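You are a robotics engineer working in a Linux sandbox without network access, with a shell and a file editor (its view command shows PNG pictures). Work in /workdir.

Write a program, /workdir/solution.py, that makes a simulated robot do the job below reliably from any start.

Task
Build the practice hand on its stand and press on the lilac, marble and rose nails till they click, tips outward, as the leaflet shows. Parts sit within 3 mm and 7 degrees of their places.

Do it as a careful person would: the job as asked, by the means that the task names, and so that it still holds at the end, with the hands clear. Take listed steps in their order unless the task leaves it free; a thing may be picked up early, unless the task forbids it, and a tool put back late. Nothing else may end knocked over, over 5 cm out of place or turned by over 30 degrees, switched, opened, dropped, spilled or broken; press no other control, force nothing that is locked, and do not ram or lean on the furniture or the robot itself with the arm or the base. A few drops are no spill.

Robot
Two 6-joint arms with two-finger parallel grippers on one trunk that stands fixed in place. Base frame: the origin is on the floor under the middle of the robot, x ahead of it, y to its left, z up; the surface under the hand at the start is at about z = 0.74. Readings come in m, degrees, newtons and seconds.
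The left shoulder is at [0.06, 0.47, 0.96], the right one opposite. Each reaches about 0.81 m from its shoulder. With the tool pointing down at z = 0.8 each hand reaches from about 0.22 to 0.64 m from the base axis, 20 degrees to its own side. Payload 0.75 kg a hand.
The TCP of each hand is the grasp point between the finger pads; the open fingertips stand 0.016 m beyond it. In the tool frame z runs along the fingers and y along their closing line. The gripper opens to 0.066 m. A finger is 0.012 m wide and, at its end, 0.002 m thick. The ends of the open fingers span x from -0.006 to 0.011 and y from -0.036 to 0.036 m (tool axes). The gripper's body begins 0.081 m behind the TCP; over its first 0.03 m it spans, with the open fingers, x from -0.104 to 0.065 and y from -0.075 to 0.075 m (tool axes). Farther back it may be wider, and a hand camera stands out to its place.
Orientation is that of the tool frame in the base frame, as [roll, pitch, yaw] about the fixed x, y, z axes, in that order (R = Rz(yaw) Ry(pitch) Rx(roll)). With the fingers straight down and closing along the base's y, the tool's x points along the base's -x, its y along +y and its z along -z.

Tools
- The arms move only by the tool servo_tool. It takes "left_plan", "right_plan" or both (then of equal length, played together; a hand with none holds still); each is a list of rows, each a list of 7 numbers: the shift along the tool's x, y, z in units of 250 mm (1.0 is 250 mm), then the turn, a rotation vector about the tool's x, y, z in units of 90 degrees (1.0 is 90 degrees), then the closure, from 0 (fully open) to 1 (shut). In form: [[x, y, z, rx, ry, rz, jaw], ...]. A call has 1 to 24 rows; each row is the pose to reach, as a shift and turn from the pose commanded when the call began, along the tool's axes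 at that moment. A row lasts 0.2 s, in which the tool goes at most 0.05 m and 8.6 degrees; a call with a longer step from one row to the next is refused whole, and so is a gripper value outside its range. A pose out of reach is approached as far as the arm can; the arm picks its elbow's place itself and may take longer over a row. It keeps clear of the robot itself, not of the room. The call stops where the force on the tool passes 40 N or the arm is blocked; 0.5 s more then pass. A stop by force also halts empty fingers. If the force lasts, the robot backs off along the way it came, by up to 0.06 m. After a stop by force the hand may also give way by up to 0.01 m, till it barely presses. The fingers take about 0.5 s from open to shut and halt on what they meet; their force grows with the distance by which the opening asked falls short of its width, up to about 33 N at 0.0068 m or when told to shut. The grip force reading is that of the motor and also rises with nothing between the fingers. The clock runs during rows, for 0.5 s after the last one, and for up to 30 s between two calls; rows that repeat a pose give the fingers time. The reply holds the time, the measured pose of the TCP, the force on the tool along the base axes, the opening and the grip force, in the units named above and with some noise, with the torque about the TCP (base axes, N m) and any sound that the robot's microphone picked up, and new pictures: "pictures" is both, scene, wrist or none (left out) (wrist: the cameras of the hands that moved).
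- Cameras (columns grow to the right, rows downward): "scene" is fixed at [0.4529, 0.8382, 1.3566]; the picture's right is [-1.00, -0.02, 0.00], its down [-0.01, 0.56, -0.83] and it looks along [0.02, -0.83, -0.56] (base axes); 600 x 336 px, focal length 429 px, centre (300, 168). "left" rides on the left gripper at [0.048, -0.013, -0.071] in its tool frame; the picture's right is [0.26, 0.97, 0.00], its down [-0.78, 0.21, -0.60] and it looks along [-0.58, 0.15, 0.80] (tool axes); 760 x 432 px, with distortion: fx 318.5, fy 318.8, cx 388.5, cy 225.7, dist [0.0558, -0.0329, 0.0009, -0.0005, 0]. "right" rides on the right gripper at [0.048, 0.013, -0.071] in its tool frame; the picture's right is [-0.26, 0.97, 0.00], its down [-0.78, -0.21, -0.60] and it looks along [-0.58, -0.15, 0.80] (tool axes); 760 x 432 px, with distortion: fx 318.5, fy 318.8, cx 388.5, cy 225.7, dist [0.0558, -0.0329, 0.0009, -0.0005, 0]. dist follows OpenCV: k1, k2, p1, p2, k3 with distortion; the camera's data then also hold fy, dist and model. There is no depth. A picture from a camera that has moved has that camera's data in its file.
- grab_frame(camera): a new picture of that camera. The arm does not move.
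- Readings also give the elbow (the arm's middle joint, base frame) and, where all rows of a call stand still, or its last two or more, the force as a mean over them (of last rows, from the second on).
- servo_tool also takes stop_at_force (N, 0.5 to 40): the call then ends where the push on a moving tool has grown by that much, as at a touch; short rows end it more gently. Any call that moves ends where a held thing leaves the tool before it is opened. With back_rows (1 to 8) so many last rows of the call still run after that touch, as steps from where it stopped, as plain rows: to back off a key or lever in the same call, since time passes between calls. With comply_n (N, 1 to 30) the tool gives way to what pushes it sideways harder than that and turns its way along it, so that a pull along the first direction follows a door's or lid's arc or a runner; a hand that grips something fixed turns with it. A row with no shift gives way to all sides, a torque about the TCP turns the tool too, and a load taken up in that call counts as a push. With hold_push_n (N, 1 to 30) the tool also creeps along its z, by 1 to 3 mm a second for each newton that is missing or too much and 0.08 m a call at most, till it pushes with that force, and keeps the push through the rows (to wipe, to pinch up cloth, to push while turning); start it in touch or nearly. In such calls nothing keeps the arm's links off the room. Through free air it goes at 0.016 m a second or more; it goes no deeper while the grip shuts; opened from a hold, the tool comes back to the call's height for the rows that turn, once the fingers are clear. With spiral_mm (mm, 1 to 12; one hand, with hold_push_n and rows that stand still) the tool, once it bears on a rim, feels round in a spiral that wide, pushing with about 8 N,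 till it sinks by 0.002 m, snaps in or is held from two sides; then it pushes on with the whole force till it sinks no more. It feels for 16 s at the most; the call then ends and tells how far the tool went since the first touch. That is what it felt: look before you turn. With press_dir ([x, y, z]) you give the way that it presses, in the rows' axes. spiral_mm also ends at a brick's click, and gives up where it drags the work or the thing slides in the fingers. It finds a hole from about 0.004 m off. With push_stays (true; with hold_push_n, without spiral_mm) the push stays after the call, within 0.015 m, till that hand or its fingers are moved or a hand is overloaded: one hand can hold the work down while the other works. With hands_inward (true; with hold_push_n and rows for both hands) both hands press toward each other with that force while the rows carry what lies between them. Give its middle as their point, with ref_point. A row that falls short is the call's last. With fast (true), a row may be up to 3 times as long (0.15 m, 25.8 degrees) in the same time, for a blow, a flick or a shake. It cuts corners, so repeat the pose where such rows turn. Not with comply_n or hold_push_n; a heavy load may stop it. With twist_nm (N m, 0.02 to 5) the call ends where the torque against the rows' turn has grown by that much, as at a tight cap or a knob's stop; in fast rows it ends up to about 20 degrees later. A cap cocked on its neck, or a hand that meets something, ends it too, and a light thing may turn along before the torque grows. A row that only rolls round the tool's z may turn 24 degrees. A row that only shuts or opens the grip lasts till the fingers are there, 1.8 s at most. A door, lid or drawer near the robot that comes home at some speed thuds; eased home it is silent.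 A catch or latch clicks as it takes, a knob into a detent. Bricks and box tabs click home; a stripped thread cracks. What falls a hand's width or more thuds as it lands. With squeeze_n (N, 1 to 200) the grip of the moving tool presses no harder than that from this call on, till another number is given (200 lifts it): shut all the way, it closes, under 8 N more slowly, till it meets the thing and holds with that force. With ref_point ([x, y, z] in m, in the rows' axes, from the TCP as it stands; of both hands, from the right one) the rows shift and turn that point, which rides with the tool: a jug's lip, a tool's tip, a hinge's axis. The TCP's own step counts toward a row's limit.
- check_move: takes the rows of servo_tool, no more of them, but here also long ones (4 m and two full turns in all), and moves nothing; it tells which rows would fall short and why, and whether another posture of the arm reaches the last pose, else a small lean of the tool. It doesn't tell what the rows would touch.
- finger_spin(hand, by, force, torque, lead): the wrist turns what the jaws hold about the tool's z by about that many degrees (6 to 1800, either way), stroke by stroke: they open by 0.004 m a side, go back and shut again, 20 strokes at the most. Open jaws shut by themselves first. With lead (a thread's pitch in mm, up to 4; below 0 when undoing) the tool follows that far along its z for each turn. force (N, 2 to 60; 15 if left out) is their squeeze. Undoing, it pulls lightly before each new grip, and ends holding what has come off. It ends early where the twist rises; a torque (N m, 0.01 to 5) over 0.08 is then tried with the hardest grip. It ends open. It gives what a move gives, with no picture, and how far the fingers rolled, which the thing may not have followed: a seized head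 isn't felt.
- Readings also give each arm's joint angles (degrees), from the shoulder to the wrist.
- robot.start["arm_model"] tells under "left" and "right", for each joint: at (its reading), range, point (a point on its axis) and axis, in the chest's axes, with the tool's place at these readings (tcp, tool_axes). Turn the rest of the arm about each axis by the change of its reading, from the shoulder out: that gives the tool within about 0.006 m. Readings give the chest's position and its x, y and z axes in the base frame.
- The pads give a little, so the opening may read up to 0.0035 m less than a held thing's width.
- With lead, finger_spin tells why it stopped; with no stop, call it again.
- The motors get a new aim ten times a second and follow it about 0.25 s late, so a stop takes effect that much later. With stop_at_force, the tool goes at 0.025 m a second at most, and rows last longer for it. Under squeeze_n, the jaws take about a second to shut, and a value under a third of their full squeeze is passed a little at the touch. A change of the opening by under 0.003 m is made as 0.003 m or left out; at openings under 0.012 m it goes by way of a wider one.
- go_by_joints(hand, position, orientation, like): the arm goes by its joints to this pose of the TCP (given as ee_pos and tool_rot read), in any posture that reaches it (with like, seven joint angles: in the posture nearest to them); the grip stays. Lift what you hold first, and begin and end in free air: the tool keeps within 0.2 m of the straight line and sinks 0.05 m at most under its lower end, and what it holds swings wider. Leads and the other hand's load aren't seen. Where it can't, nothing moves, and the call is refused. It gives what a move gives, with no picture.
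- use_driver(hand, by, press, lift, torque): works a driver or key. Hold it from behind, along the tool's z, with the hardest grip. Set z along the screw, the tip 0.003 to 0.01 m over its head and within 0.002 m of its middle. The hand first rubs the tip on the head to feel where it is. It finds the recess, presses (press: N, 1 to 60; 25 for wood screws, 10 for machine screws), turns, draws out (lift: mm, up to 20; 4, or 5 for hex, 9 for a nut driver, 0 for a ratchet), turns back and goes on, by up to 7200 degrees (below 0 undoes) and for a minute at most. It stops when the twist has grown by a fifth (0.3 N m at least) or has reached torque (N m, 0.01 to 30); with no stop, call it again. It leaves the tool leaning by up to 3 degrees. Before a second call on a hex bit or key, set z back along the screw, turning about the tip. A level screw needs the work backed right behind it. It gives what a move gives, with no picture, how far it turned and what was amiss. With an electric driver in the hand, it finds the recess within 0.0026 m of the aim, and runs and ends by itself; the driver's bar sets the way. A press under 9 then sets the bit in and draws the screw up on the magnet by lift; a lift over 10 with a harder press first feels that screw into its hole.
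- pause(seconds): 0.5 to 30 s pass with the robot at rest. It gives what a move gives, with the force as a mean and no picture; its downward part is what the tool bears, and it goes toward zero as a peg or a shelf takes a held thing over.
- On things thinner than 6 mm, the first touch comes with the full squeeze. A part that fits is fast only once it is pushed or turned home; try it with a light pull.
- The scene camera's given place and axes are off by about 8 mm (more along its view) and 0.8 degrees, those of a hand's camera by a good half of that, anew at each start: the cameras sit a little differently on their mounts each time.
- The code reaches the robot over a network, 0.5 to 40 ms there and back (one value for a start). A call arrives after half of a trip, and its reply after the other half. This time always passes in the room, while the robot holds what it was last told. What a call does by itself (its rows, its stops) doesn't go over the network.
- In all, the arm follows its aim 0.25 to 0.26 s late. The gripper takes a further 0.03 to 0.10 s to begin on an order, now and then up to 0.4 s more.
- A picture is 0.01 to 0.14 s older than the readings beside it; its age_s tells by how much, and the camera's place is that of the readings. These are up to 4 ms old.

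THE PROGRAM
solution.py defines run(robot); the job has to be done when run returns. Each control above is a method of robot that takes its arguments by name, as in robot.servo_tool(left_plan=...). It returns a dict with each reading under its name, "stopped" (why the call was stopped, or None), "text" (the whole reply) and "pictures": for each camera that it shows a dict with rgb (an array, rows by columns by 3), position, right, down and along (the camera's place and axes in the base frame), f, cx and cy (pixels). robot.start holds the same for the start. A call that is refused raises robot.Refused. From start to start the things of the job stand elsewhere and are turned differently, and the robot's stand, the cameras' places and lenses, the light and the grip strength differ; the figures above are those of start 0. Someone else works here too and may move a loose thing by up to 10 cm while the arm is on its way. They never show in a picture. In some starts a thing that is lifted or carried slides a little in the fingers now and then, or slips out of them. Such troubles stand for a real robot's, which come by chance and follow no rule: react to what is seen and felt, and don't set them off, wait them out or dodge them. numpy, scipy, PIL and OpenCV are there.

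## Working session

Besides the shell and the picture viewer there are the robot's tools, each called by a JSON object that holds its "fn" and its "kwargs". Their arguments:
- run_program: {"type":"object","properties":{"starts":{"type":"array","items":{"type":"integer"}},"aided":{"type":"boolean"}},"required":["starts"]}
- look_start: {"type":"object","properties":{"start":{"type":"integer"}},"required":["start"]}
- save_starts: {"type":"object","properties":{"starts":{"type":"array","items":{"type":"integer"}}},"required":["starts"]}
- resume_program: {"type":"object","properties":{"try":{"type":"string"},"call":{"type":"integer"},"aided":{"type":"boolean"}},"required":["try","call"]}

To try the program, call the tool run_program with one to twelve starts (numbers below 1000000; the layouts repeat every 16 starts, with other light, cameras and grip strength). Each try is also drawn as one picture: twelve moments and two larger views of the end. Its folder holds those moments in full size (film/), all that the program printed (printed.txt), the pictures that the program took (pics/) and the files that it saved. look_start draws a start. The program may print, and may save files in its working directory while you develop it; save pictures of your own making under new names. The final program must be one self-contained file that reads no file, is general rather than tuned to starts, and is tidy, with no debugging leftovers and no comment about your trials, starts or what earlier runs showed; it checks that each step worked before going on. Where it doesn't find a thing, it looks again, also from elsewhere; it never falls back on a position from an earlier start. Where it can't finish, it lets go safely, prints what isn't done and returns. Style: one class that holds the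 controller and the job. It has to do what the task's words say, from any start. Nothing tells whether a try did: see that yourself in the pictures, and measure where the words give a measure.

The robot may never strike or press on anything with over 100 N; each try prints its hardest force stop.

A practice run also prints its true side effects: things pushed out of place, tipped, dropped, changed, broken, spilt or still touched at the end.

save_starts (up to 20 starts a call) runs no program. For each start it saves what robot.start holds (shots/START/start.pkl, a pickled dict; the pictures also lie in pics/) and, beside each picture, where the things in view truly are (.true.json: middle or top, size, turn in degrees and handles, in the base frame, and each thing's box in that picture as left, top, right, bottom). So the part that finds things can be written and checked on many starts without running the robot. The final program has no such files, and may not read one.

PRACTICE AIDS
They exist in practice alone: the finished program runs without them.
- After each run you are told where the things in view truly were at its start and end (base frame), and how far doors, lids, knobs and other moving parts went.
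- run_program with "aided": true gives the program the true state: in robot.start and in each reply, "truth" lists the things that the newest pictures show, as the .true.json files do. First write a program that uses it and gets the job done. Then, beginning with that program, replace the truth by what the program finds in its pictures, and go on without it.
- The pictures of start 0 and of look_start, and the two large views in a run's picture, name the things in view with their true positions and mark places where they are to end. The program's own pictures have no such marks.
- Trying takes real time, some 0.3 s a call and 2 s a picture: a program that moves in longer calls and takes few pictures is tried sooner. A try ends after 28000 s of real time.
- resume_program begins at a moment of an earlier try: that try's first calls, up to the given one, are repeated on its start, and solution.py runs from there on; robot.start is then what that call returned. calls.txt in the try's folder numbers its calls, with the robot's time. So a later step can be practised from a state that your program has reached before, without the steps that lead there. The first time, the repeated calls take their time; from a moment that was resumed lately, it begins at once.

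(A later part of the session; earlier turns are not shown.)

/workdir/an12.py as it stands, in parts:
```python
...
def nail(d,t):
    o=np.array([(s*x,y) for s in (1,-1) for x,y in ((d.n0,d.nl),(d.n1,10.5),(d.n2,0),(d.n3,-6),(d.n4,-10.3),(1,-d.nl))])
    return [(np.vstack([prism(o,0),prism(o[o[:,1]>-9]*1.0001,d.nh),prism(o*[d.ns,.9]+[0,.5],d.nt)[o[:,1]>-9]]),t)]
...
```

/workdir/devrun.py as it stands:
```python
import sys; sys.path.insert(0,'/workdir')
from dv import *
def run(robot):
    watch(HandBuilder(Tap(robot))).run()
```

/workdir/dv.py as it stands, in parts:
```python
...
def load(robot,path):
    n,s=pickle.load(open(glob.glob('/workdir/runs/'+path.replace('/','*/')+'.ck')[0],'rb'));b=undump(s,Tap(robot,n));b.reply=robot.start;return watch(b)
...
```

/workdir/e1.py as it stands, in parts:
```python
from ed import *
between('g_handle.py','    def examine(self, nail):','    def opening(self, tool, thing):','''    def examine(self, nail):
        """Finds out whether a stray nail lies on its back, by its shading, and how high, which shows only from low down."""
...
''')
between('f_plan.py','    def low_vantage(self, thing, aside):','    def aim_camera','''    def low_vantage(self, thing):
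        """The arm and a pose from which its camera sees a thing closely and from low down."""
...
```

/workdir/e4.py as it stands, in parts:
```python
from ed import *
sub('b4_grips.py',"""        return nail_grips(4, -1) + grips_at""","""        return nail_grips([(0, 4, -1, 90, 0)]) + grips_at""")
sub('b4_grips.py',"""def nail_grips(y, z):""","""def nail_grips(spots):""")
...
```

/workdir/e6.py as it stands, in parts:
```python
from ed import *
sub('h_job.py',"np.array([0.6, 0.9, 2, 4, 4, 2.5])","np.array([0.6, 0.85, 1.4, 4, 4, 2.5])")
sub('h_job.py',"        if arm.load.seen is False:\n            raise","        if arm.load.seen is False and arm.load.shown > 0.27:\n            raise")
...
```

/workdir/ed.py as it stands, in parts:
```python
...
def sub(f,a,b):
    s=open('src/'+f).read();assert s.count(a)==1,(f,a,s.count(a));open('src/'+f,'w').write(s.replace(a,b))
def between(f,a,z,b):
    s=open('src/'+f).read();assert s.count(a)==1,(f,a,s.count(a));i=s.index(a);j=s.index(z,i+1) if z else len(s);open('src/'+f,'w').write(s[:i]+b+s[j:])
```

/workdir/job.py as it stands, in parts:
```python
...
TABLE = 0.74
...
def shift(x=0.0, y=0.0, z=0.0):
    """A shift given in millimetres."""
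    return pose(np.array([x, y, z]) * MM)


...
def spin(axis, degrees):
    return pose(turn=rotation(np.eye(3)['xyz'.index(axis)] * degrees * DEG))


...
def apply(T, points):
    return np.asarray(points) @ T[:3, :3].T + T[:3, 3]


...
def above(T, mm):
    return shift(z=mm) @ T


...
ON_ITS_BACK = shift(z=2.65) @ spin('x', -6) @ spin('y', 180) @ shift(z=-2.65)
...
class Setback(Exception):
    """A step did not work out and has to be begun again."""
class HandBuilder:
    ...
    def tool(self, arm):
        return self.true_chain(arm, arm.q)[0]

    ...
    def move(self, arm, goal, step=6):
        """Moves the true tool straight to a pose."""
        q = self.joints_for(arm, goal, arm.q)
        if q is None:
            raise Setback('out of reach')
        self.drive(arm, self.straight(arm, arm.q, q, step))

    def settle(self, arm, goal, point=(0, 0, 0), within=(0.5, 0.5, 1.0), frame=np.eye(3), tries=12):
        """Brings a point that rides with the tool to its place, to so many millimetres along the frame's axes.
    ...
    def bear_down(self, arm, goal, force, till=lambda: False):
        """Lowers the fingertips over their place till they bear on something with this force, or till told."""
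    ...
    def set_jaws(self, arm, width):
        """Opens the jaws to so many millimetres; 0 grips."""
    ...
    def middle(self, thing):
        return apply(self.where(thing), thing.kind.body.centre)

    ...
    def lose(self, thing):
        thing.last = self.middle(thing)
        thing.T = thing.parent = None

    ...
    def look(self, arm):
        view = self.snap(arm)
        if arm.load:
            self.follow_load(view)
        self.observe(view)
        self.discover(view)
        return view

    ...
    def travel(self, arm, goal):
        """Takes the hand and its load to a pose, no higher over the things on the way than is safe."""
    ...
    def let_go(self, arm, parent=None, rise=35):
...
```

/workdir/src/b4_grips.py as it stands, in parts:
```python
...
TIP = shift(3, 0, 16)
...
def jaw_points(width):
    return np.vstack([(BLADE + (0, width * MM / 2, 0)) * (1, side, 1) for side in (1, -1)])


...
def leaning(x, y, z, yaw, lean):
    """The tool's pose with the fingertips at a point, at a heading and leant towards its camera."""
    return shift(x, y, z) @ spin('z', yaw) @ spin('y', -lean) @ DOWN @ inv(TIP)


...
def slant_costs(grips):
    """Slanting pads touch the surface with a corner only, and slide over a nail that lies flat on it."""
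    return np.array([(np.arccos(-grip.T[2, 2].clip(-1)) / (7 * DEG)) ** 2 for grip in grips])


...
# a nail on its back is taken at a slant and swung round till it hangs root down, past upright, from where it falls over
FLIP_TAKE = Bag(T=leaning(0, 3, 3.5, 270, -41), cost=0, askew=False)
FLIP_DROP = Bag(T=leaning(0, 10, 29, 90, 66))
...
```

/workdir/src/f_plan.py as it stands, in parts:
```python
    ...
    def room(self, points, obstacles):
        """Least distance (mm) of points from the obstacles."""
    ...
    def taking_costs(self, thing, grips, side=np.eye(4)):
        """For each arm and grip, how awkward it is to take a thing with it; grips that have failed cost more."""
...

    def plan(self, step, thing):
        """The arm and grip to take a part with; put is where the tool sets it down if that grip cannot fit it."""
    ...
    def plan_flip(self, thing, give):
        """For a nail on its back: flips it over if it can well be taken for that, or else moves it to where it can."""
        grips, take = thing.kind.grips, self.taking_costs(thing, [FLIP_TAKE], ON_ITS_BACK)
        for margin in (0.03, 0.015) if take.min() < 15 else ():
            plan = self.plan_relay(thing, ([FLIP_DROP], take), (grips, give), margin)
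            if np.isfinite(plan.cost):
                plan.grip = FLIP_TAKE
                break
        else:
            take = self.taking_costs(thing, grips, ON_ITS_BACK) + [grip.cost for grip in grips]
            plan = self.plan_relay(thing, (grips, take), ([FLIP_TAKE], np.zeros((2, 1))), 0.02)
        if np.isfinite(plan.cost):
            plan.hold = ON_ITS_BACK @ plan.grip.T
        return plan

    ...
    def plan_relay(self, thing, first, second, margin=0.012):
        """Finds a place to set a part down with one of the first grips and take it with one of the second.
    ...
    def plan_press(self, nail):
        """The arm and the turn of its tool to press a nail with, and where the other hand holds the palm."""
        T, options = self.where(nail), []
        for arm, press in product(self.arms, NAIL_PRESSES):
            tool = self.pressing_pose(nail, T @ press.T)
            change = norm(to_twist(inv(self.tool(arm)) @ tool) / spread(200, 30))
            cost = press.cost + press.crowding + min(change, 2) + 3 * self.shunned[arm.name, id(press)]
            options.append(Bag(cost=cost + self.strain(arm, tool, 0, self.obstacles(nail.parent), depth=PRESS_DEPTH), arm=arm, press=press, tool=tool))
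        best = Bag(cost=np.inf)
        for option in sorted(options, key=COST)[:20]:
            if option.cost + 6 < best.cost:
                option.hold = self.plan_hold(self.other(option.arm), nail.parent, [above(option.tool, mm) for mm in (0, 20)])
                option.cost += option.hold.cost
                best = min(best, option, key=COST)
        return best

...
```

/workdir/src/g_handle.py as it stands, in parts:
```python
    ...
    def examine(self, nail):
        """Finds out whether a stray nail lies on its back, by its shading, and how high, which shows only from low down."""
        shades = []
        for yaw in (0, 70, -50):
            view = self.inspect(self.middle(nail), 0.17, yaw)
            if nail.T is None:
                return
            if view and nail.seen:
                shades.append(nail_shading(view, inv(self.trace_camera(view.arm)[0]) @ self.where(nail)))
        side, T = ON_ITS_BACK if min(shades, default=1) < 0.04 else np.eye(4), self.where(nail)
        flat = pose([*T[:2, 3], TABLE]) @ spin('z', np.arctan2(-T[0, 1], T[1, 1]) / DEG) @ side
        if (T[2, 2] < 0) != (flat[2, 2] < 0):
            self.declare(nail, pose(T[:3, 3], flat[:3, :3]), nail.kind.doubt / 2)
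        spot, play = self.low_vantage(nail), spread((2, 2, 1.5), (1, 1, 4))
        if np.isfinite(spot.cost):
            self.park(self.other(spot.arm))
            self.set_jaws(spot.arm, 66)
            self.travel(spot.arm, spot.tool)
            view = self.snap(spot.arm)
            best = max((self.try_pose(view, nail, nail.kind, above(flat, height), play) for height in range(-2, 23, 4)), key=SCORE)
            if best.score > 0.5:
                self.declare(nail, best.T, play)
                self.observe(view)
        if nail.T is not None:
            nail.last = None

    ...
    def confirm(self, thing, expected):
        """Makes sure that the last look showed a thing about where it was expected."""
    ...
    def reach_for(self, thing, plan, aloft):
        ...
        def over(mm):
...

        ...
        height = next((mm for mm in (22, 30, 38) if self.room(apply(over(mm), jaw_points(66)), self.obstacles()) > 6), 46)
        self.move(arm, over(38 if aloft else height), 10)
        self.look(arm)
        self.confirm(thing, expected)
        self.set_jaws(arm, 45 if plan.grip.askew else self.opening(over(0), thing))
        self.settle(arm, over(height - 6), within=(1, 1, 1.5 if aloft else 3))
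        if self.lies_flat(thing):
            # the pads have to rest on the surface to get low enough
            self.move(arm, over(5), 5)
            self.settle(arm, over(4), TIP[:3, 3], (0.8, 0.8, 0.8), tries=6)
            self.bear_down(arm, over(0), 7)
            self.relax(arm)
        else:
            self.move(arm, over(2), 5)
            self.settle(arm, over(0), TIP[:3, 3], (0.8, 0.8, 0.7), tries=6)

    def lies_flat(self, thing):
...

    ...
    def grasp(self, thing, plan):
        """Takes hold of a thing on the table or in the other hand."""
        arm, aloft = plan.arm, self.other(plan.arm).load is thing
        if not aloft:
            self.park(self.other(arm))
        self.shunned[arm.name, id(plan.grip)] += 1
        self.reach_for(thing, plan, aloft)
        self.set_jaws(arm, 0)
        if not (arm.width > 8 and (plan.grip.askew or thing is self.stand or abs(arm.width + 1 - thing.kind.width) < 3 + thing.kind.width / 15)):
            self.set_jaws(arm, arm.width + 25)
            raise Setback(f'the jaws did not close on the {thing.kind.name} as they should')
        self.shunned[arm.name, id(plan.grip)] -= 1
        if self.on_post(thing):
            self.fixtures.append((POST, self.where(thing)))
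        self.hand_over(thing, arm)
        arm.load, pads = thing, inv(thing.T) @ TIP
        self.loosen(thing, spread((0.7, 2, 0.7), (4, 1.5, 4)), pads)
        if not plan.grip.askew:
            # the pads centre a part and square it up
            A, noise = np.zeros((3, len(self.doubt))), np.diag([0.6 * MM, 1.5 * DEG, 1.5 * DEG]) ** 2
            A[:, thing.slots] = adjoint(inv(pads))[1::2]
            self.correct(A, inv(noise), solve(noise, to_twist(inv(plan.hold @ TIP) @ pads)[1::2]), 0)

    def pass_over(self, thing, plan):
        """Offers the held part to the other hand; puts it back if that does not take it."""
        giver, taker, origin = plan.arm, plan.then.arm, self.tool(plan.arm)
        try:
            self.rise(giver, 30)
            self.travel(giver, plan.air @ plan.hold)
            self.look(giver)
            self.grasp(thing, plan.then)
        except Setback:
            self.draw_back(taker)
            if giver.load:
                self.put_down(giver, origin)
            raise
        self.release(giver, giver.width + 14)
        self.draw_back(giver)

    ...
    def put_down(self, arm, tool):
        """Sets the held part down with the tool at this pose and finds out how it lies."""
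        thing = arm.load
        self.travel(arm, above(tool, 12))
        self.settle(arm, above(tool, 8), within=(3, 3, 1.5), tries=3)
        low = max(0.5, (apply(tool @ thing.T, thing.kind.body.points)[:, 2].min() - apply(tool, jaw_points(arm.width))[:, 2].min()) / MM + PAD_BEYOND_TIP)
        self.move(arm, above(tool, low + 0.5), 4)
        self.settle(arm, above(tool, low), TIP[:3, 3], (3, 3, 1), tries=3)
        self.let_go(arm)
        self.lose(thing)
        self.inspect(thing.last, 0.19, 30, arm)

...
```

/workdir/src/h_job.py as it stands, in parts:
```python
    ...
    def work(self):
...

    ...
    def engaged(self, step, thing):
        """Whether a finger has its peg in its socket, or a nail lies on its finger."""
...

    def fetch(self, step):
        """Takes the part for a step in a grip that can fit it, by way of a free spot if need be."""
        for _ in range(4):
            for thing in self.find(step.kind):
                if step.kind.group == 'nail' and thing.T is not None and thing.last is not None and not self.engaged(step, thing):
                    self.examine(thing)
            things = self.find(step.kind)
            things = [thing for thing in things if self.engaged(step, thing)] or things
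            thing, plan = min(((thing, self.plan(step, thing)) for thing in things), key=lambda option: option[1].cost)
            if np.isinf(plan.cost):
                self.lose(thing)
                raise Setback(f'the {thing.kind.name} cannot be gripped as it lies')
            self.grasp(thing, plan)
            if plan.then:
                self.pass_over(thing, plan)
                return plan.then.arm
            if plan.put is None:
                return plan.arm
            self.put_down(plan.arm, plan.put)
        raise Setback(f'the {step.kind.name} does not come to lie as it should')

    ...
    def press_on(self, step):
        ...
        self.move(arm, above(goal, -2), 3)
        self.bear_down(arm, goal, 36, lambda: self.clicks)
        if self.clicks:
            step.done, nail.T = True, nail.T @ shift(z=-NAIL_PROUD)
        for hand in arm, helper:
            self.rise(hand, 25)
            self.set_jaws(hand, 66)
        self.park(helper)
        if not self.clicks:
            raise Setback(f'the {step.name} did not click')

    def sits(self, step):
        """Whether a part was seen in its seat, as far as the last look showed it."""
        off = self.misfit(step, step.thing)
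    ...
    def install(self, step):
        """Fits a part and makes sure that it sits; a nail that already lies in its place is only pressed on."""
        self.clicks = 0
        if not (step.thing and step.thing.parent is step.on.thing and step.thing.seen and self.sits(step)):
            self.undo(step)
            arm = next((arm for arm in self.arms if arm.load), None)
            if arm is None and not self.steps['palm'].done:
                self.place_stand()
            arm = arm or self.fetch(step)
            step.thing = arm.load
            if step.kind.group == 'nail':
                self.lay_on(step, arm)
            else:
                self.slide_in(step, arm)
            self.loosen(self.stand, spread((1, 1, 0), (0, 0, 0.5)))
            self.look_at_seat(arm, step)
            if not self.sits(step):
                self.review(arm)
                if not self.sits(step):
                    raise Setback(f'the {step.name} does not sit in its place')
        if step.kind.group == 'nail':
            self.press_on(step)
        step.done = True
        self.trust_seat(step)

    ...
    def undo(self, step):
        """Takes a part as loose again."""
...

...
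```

```bash
cd /workdir && ls runs/064_start77/s0*.pkl | sed 's/.*s0//;s/.pkl//' | tr '\n' ' ' | cut -c1-700; cat show.py
```

```text
338 340 342 344 364 366 368 371 374 377 379 389 392 398 400 402 405 408 411 413 422 426 441 443 445 448 451 453 455 467 470 480 482 484 487 489 492 494 505 508 523 525 527 530 533 535 537 559 561 563 566 569 572 574 584 588 602 604 606 609 612 615 617 634 636 638 641 644 647 649 658 661 674 676 678 681 684 686 688 711 713 715 718 721 724 726 734 738 752 754 756 759 762 765 767 778 781 796 798 800 803 806 808 810 831 833 835 838 841 845 847 856 860 868 870 872 875 878 881 883 902 904 906 909 911 914 916 925 928 936 938 940 943 946 948 950 962 965 973 975 977 980 983 985 987 
from dv import *
# show.py run scale cols crop|- n...   overlays after observing
run=glob.glob('/workdir/runs/'+sys.argv[1]+'*')[0];sc=float(sys.argv[2]);crop=None if sys.argv[4]=='-' else tuple(map(int,sys.argv[4].split(',')));ims=[]
F=sorted(glob.glob(run+'/s*.pkl'));num=lambda f:int(f[-8:-4]);raw='raw' in sys.argv;sel=[]
for a in sys.argv[5:]:
    if a=='raw': continue
    x,_,y=a.partition('-');sel+=[f for f in F if int(x)<=num(f)<=int(y or x)]
for f in sel:
    b,v=replay(f)
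    if raw:
        for t in b.things: t.T=None
    else: v.arm.load and b.follow_load(v);b.observe(v);print(num(f),hits(b))
    ims.append(overlay(b,v,sc,crop,tag=str(num(f))))
grid(ims,int(sys.argv[3]))
```

```bash
cd /workdir && python3 show.py 064 1.6 6 280,230,440,400 raw 389 422 505 658 734 778 392 426 508 661 738 781 856 584 860 588
```

```text
(no output)
```

View /workdir/v/a.png

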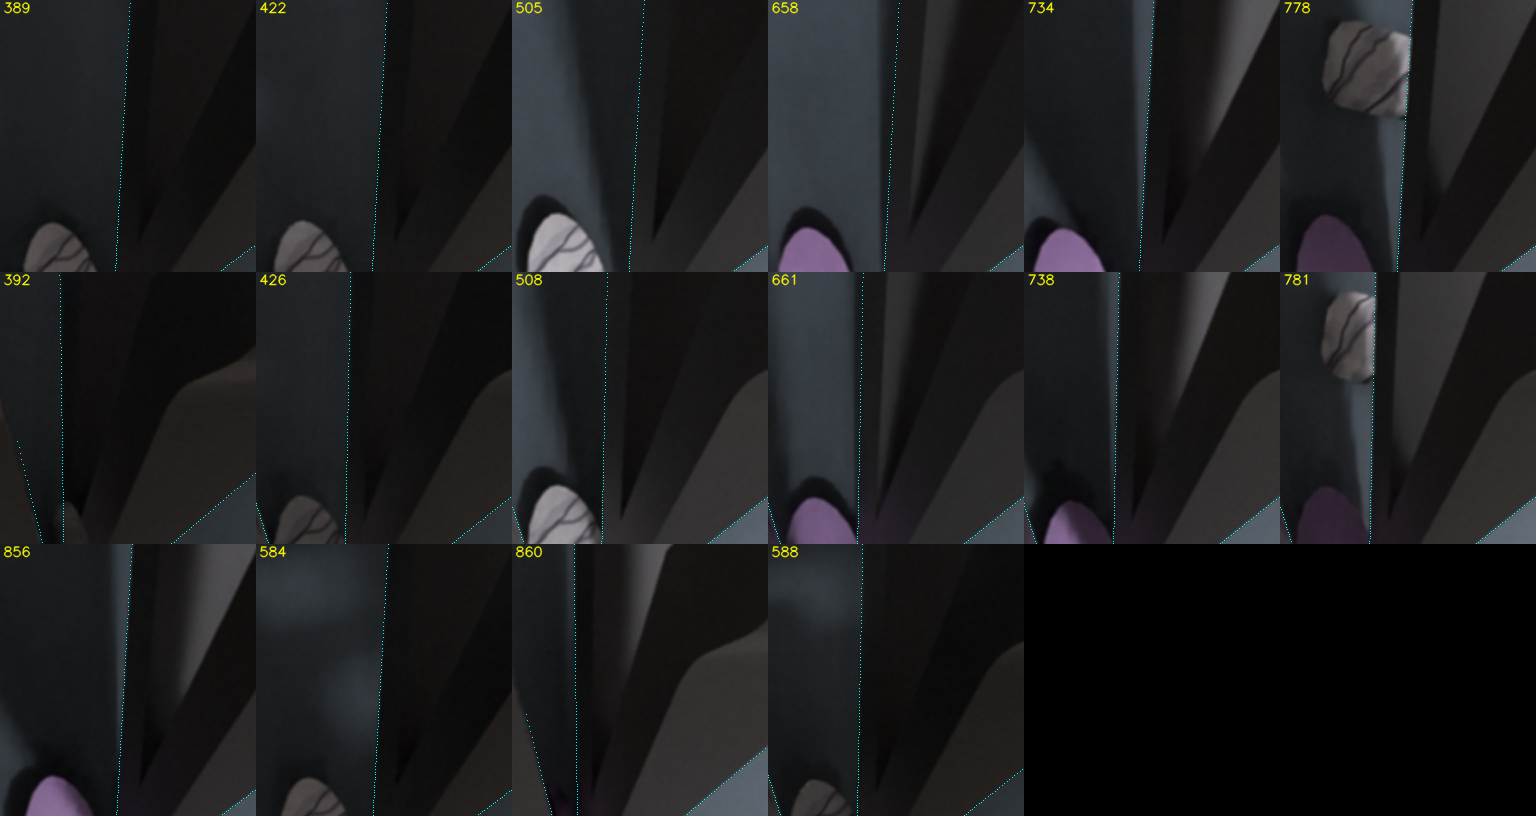

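```bash
cd /workdir && python3 show.py 064 2.2 6 360,160,470,280 raw 389 422 505 658 734 778 392 426 508 661 738 781 856 584 925 962 962 962 860 588 928 965
```

```text
(no output)
```

View /workdir/v/a.png

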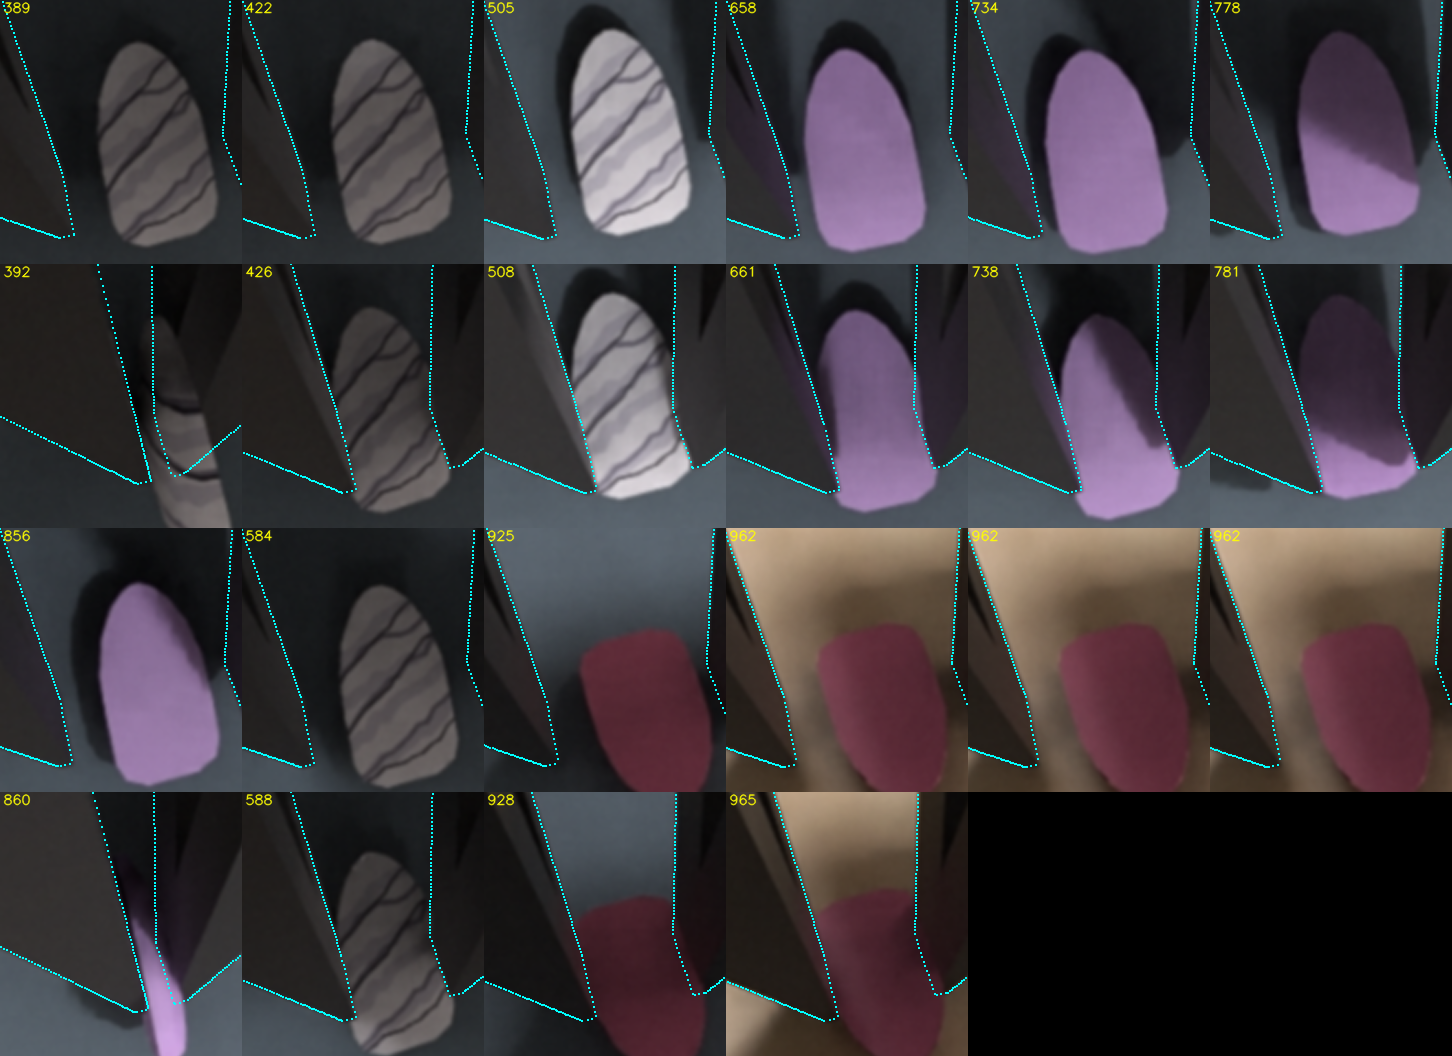

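```bash
cd /workdir && cat > e2.py <<'P'
from ed import *
between('b4_grips.py','FLIP_TAKE =','NAIL_PRESSES','''FLIP_TAKE = Bag(T=leaning(0, 9, 3.5, 270, -43), cost=0, askew=False)
FLIP_ENDS = [Bag(T=leaning(0, 8, 6.5, 90, lean), cost=cost) for lean, cost in ((58, 0), (56, 1), (53.5, 6))]
''')
sub('f_plan.py','self.plan_relay(thing, ([FLIP_DROP], take), (grips, give), margin)','self.plan_relay(thing, (FLIP_ENDS, take + [end.cost for end in FLIP_ENDS]), (grips, give), margin)')
sub('f_plan.py',"take = self.taking_costs(thing, grips, ON_ITS_BACK) + [grip.cost for grip in grips]\n            plan","take = self.taking_costs(thing, grips, ON_ITS_BACK) + [grip.cost for grip in grips] + slant_costs(grips) / 4\n            plan")
sub('g_handle.py','''        self.settle(arm, above(tool, low), TIP[:3, 3], (3, 3, 1), tries=3)
''','''        self.settle(arm, above(tool, low), TIP[:3, 3], (3, 3, 1), tries=3)
        if thing.kind.group == 'nail':
            self.bear_down(arm, tool, 6)
''')
sub('g_handle.py','''            self.move(arm, over(5), 5)
''','''            self.move(arm, over(5), 5)
            self.look(arm)
            self.confirm(thing, expected)
''')
sub('g_handle.py','''            self.set_jaws(arm, arm.width + 25)
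''','''            self.set_jaws(arm, arm.width + 25)
            if self.lies_flat(thing):
                self.lose(thing)
''')
sub('g_handle.py','''    def pass_over(self, thing, plan):''','''    def draw_out(self, arm):
        """Draws a held nail out sideways from under what would be in the way of lifting it."""
        T, obstacles = self.tool(arm), self.obstacles(arm.load)
        points = apply(T, np.vstack([apply(arm.load.T, arm.load.kind.body.points), jaw_points(arm.width)]))

        def cost(slide):
            way = [shift(*slide / 2, 3)] + [shift(*slide, mm) for mm in range(3, 40, 6)]
            return norm(slide) / 12 - min(0, *(self.room(apply(at, points), obstacles) for at in way))

        slide = min((mm * spin('z', yaw)[:2, 0] for mm in (0, 8, 16, 24) for yaw in range(0, 360, 30)), key=cost)
        if slide.any():
            self.move(arm, shift(*slide, 2) @ T, 4)

    def pass_over(self, thing, plan):''')
sub('g_handle.py',"min(shades, default=1) < 0.04","min(shades, default=1) < 0.045")
sub('g_handle.py',"        if np.isfinite(spot.cost):\n","        if np.isfinite(spot.cost) and T[2, 3] < TABLE + 0.03:\n")
sub('h_job.py',"thing.last is not None and not self.engaged(step, thing):","thing.last is not None:")
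sub('h_job.py','''            self.grasp(thing, plan)
            if plan.then:''','''            low = self.lies_flat(thing)
            self.grasp(thing, plan)
            if low:
                self.draw_out(plan.arm)
            if plan.then:''')
sub('h_job.py',"if arm is None and not self.steps['palm'].done:","if arm is None and not any(later.done for later in self.work()[1:]):")
sub('h_job.py','''        if not self.clicks:
            raise Setback(f'the {step.name} did not click')''','''        if not self.clicks:
            if step.failures % 2:
                nail.last = self.middle(nail)
                self.undo(step)
            raise Setback(f'the {step.name} did not click')''')
P
python3 e2.py && ./build.sh && grep -n "lies_flat" src/*.py && cat xflip3.py
```

```text
src/f_plan.py:81:        take = self.taking_costs(thing, grips) + self.lies_flat(thing) * slant_costs(grips)
src/g_handle.py:77:        widths = np.minimum(thing.kind.width + np.array([9, 6] if self.lies_flat(thing) else [14, 11, 8, 6]), 66)
src/g_handle.py:111:        if self.lies_flat(thing):
src/g_handle.py:123:    def lies_flat(self, thing):
src/g_handle.py:139:            if self.lies_flat(thing):
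src/h_job.py:88:            low = self.lies_flat(thing)
from dv import *
from xflip2 import true_of,report
# each nail is first put on its back, then the job goes on by itself
def tip_over(b,st):
    c=[t for t in b.find(st.kind) if b.on_post(t)]
    if not c: return
    t=c[0];p=b.plan_relay(t,([FLIP_DROP],b.taking_costs(t,[FLIP_TAKE])),([FLIP_TAKE],np.zeros((2,1))),.02);p.grip=FLIP_TAKE;p.hold=FLIP_TAKE.T
    if np.isinf(p.cost): print('no plan');return
    b.grasp(t,p);b.put_down(p.arm,p.put)
def instrument(b):
    pd,ex=b.put_down,b.examine
    def pd2(arm,T):
        t=arm.load;g=apply(T,TIP[:3,3]);pd(arm,T);x=true_of(b,t,g)
        print(b.robot.n,'flip' if T[2,2]>-.5 else 'put',t.kind.name,arm.name[0],x and ((np.array(x['centre'])-g)[:2]*1e3,x['tilt']),flush=True)
    def ex2(t): ex(t);report(b,t,'examined')
    b.put_down,b.examine=pd2,ex2
    ins=b.install;seen=set()
    def ins2(st):
        if st.kind.group=='nail' and st.name not in seen: seen.add(st.name);print('--',st.name);tip_over(b,st)
        ins(st)
    b.install=ins2
def run(robot,path):
    b=load(robot,path);instrument(b);b.survey=lambda:None;b.run()
```

```bash
cd /workdir && python3 - <<'P'
s=open('xflip3.py').read()
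a=s.index("    t=c[0];p=");z=s.index("def instrument")
s=s[:a]+'''    t=c[0];G=Bag(T=leaning(0,4,-1+5*np.sin(32*DEG),90,-32),cost=0,askew=False)
    p=b.plan_relay(t,([Bag(T=leaning(0,-5,21,270,60))],b.taking_costs(t,[G])),([FLIP_TAKE],np.zeros((2,1))),.02);p.grip=G;p.hold=G.T
    if np.isinf(p.cost): print('no plan');return
    b.grasp(t,p);arm=p.arm;b.travel(arm,above(p.put,12));b.settle(arm,above(p.put,1),TIP[:3,3],(3,3,1.5),tries=3);b.let_go(arm);b.lose(t)
'''+s[z:]
s=s.replace("'flip' if T[2,2]>-.5 else 'put'","'flip %.0f'%np.degrees(np.arccos(-T[2,2])) if T[2,2]>-.62 else 'put'")
open('xflip3.py','w').write(s)
P
cat xflip2.py | sed -n 6,12p
cat > solution.py <<'P'
import sys; sys.path.insert(0,'/workdir')
import xflip3
def run(robot):
    xflip3.run(robot,'053_start77/middle_nail')
P
```

```text
def report(b,t,tag):
    if t.T is None: print(b.robot.n,tag,'lost');return
    x=true_of(b,t,b.middle(t));T=b.where(t)
    print(b.robot.n,tag,t.kind.name,'est tilt %.0f hit %.2f'%(np.degrees(np.arccos(T[2,2])),t.hit),x and ('true tilt',x['tilt'],'err',(b.middle(t)-x['centre'])*1e3,'z %.0f'%(x['centre'][2]*1e3)),flush=True)
def stray(b,kind):
    for k in range(3):
        c=[u for u in b.things if u.kind is kind and u.last is not None]
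```

{"fn": "resume_program", "kwargs": {"try": "053_start77", "call": 337, "aided": true}}

```text
start 77: the program ran to its end; ended at 2164 s after 709 calls; force stops 0; side effects: none; picture: runs/065_start77/film.png
truly, at the start (base frame, m): hand stand middle [0.488, 0.0, 0.759], turned -94.0 degrees; purple cradle bar middle [0.349, 0.245, 0.756], turned -165.0 degrees; practice palm middle [0.516, 0.219, 0.758], turned 4.0 degrees; long practice finger middle [0.482, -0.14, 0.754], turned -90.0 degrees; practice thumb middle [0.496, -0.18, 0.755], turned -90.0 degrees; medium practice finger middle [0.444, -0.234, 0.754], turned -118.0 degrees; short practice finger middle [0.581, -0.29, 0.748], turned 37.0 degrees; medium practice finger middle [0.467, -0.316, 0.754], turned -96.0 degrees; marble nail middle [0.372, -0.14, 0.76], turned -90.0 degrees; lilac nail middle [0.372, -0.18, 0.76], turned -90.0 degrees; rose nail middle [0.372, -0.22, 0.76], turned -90.0 degrees; marble nail middle [0.372, -0.26, 0.76], turned -90.0 degrees; lilac nail middle [0.372, -0.3, 0.76], turned -90.0 degrees; finger board middle [0.445, -0.22, 0.749], turned -90.0 degrees; palm board middle [0.465, 0.251, 0.743], turned -88.0 degrees
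truly, at the end (base frame, m): hand stand middle [0.456, 0.036, 0.759], turned -95.0 degrees; purple cradle bar middle [0.392, 0.052, 0.76], turned -96.0 degrees; practice palm middle [0.484, 0.038, 0.776], turned -95.0 degrees; long practice finger middle [0.386, 0.038, 0.775], turned -89.0 degrees; practice thumb middle [0.449, -0.015, 0.775], turned -44.0 degrees; medium practice finger middle [0.396, 0.01, 0.775], turned -74.0 degrees; short practice finger middle [0.411, 0.089, 0.775], turned -116.0 degrees; medium practice finger middle [0.394, 0.066, 0.775], turned -102.0 degrees; marble nail middle [0.353, 0.074, 0.78], turned -100.0 degrees; lilac nail middle [0.356, -0.001, 0.78], turned -75.0 degrees; rose nail middle [0.426, -0.039, 0.78], turned -44.0 degrees; marble nail middle [0.339, 0.038, 0.78], turned -90.0 degrees; lilac nail middle [0.38, 0.103, 0.781], turned -115.0 degrees; palm board middle [0.463, 0.252, 0.743], turned -88.0 degrees; finger board middle [0.444, -0.22, 0.749], turned -90.0 degrees
-- middle nail
372 examined marble nail est tilt 174 hit 0.88 ('true tilt', 174, 'err', array([ 7.4, -3. , -0.3]), 'z 748')
-- ring nail
459 flip 54 marble nail r (array([-8., -8.]), 0)
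469 examined marble nail est tilt 1 hit 0.60 ('true tilt', 0, 'err', array([ 9.4,  0. , -0.8]), 'z 742')
-- index nail
574 examined lilac nail est tilt 175 hit 0.57 ('true tilt', 174, 'err', array([ 5.7, -2.2,  1.3]), 'z 748')
-- little nail
663 flip 54 lilac nail r (array([-22.,  37.]), 174)
677 examined lilac nail est tilt 175 hit 0.65 ('true tilt', 174, 'err', array([ 7.8,  0.2, -0. ]), 'z 742')
713 put lilac nail l (array([-7.,  3.]), 174)
723 examined lilac nail est tilt 175 hit 0.58 ('true tilt', 174, 'err', array([ 4.9, -1.8,  0.5]), 'z 748')
754 flip 56 lilac nail l (array([-7., 12.]), 0)
764 examined lilac nail est tilt 0 hit 0.58 ('true tilt', 0, 'err', array([ 8. , -1. , -0.2]), 'z 748')
-- thumb nail
859 examined rose nail est tilt 175 hit 0.59 ('true tilt', 174, 'err', array([ 4.1, -1.4,  1.3]), 'z 748')
891 flip 56 rose nail r (array([ -2., -12.]), 0)
901 examined rose nail est tilt 0 hit 0.84 ('true tilt', 0, 'err', array([ 5.8, -2.2,  1.9]), 'z 748')
The hand is built and all five nails have clicked.
```

```bash
cd /workdir && grep -v "  look\|  press\|aligned" runs/065_start77/log.txt | sed -n 1,75p | cut -c1-150; cat runs/065_start77/printed.txt | grep -v "examined\|flip" | head
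```

```text
 337    2s grasp marble nail right cost 13 lean 32 at [ 378.4 -143.8  757.8] relay
 351   16s   width 13.0 [-0.   0.5  0.5 -0.9  0.  -0. ]
 355   26s let_go
 359   29s == middle nail failures 0
 372   56s grasp marble nail right cost 3 lean 24 at [ 378.5 -263.4  758. ] 
 382   67s   width 12.6 [-0.  -1.1 -1.3  0.4 -0.1 -0.1]
 382   67s present
 390   84s let_go
 395   91s press_on
 395   93s hold_palm
 418  154s    >> heard: snap
 426  172s == DONE middle nail [-0.1 -0.7  0.1  0.  -0.   0. ]
 426  172s == ring nail failures 0
 426  175s grasp marble nail right cost 38 lean 45 at [ 445.5 -268.6  752. ] relay
 445  200s   width 12.8 [ 0.1  2.7  0.6 -0.9 -0.  -0. ]
 445  200s put_down [322.   -4.  746.5]
 451  217s let_go
 469  253s grasp marble nail left cost 9 lean 1 at [323.4 -12.  738.6] 
 488  277s   width 13.0 [ 0.  -0.9 -1.3 -0.2  0.  -0. ]
 488  277s present
 501  304s let_go
 506  310s press_on
 508  316s hold_palm
 533  385s    >> heard: snap
 541  404s == DONE ring nail [ 0.2 -0.4  0.3 -0.   0.   0.4]
 541  405s grasp lilac nail right cost 13 lean 32 at [ 378.5 -302.6  758. ] relay
 553  422s   width 13.0 [ 0.  -0.7 -0.   0.4 -0.1  0.1]
 557  431s let_go
 561  435s == index nail failures 0
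 574  462s grasp lilac nail right cost 2 lean 24 at [ 379.  -182.   758.1] 
 585  476s   width 12.7 [-0.   0.2 -0.2  1.7 -0.1 -0.1]
 585  476s present
 593  495s let_go
 598  503s press_on
 598  505s hold_palm
 623  565s    >> heard: snap
 631  582s == DONE index nail [-0.6 -0.7  0.1  0.4  0.   0. ]
 631  582s == little nail failures 0
 631  585s grasp lilac nail right cost 39 lean 44 at [ 440.3 -269.2  751.4] relay
 649  606s   width 12.8 [ 0.1  3.1  0.7 -0.9  0.  -0. ]
 649  606s put_down [322.  -28.  746.5]
 655  620s let_go
 657  622s    >> stopped in row 4 (right hand): the held thing left the tool; the commanded pose is now the measured one
 677  667s grasp lilac nail left cost 11 lean 1 at [308.    9.2 744.5] relay
 698  694s   width 12.7 [-0.1  2.1  1.7 -0.4 -0.   0. ]
 698  694s put_down [402. 200. 745.]
 706  710s let_go
 723  742s grasp lilac nail left cost 26 lean 44 at [399.9 201.  751.1] relay
 740  764s   width 13.0 [ 0.1  2.6  0.  -0.9 -0.  -0.1]
 740  764s put_down [418.  220.  752.5]
 746  778s let_go
 764  806s grasp lilac nail left cost 7 lean 8 at [419.  231.  745.2] 
 781  826s   width 12.7 [-0.1 -0.1 -1.3 -0.   0.   0.1]
 781  826s present
 789  845s let_go
 794  852s press_on
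 796  857s hold_palm
 821  911s    >> heard: snap
 829  926s == DONE little nail [-0.5 -0.3  0.1  0.2 -0.1  2. ]
 829  927s grasp rose nail right cost 12 lean 32 at [ 378.6 -221.7  758.1] relay
 839  940s   width 13.0 [-0.   0.3 -0.8  0.1  0.   0. ]
 842  948s let_go
 846  952s == thumb nail failures 0
 859  978s grasp rose nail right cost 27 lean 44 at [ 415.1 -259.6  751.9] relay
 876 1000s   width 12.7 [ 0.   2.3  0.7 -0.7  0.  -0. ]
 876 1000s put_down [ 434.  -244.   752.5]
 883 1013s let_go
 901 1040s grasp rose nail right cost 8 lean 8 at [ 437.8 -258.2  747.3] 
 919 1061s   width 12.6 [ 0.   1.5 -1.9  0.  -0.  -0. ]
 919 1061s present
 929 1084s let_go
 934 1092s press_on
 936 1098s hold_palm
 959 1154s    >> heard: snap
 967 1169s == DONE thumb nail [-0.2 -0.4 -0.   0.1 -0.2  0.7]
-- middle nail
-- ring nail
-- index nail
-- little nail
713 put lilac nail l (array([-7.,  3.]), 174)
-- thumb nail
The hand is built and all five nails have clicked.
```

```bash
cd /workdir && cp devrun.py solution.py && rm -rf src_v7 && cp -r src src_v7
```

```text
(no output)
```

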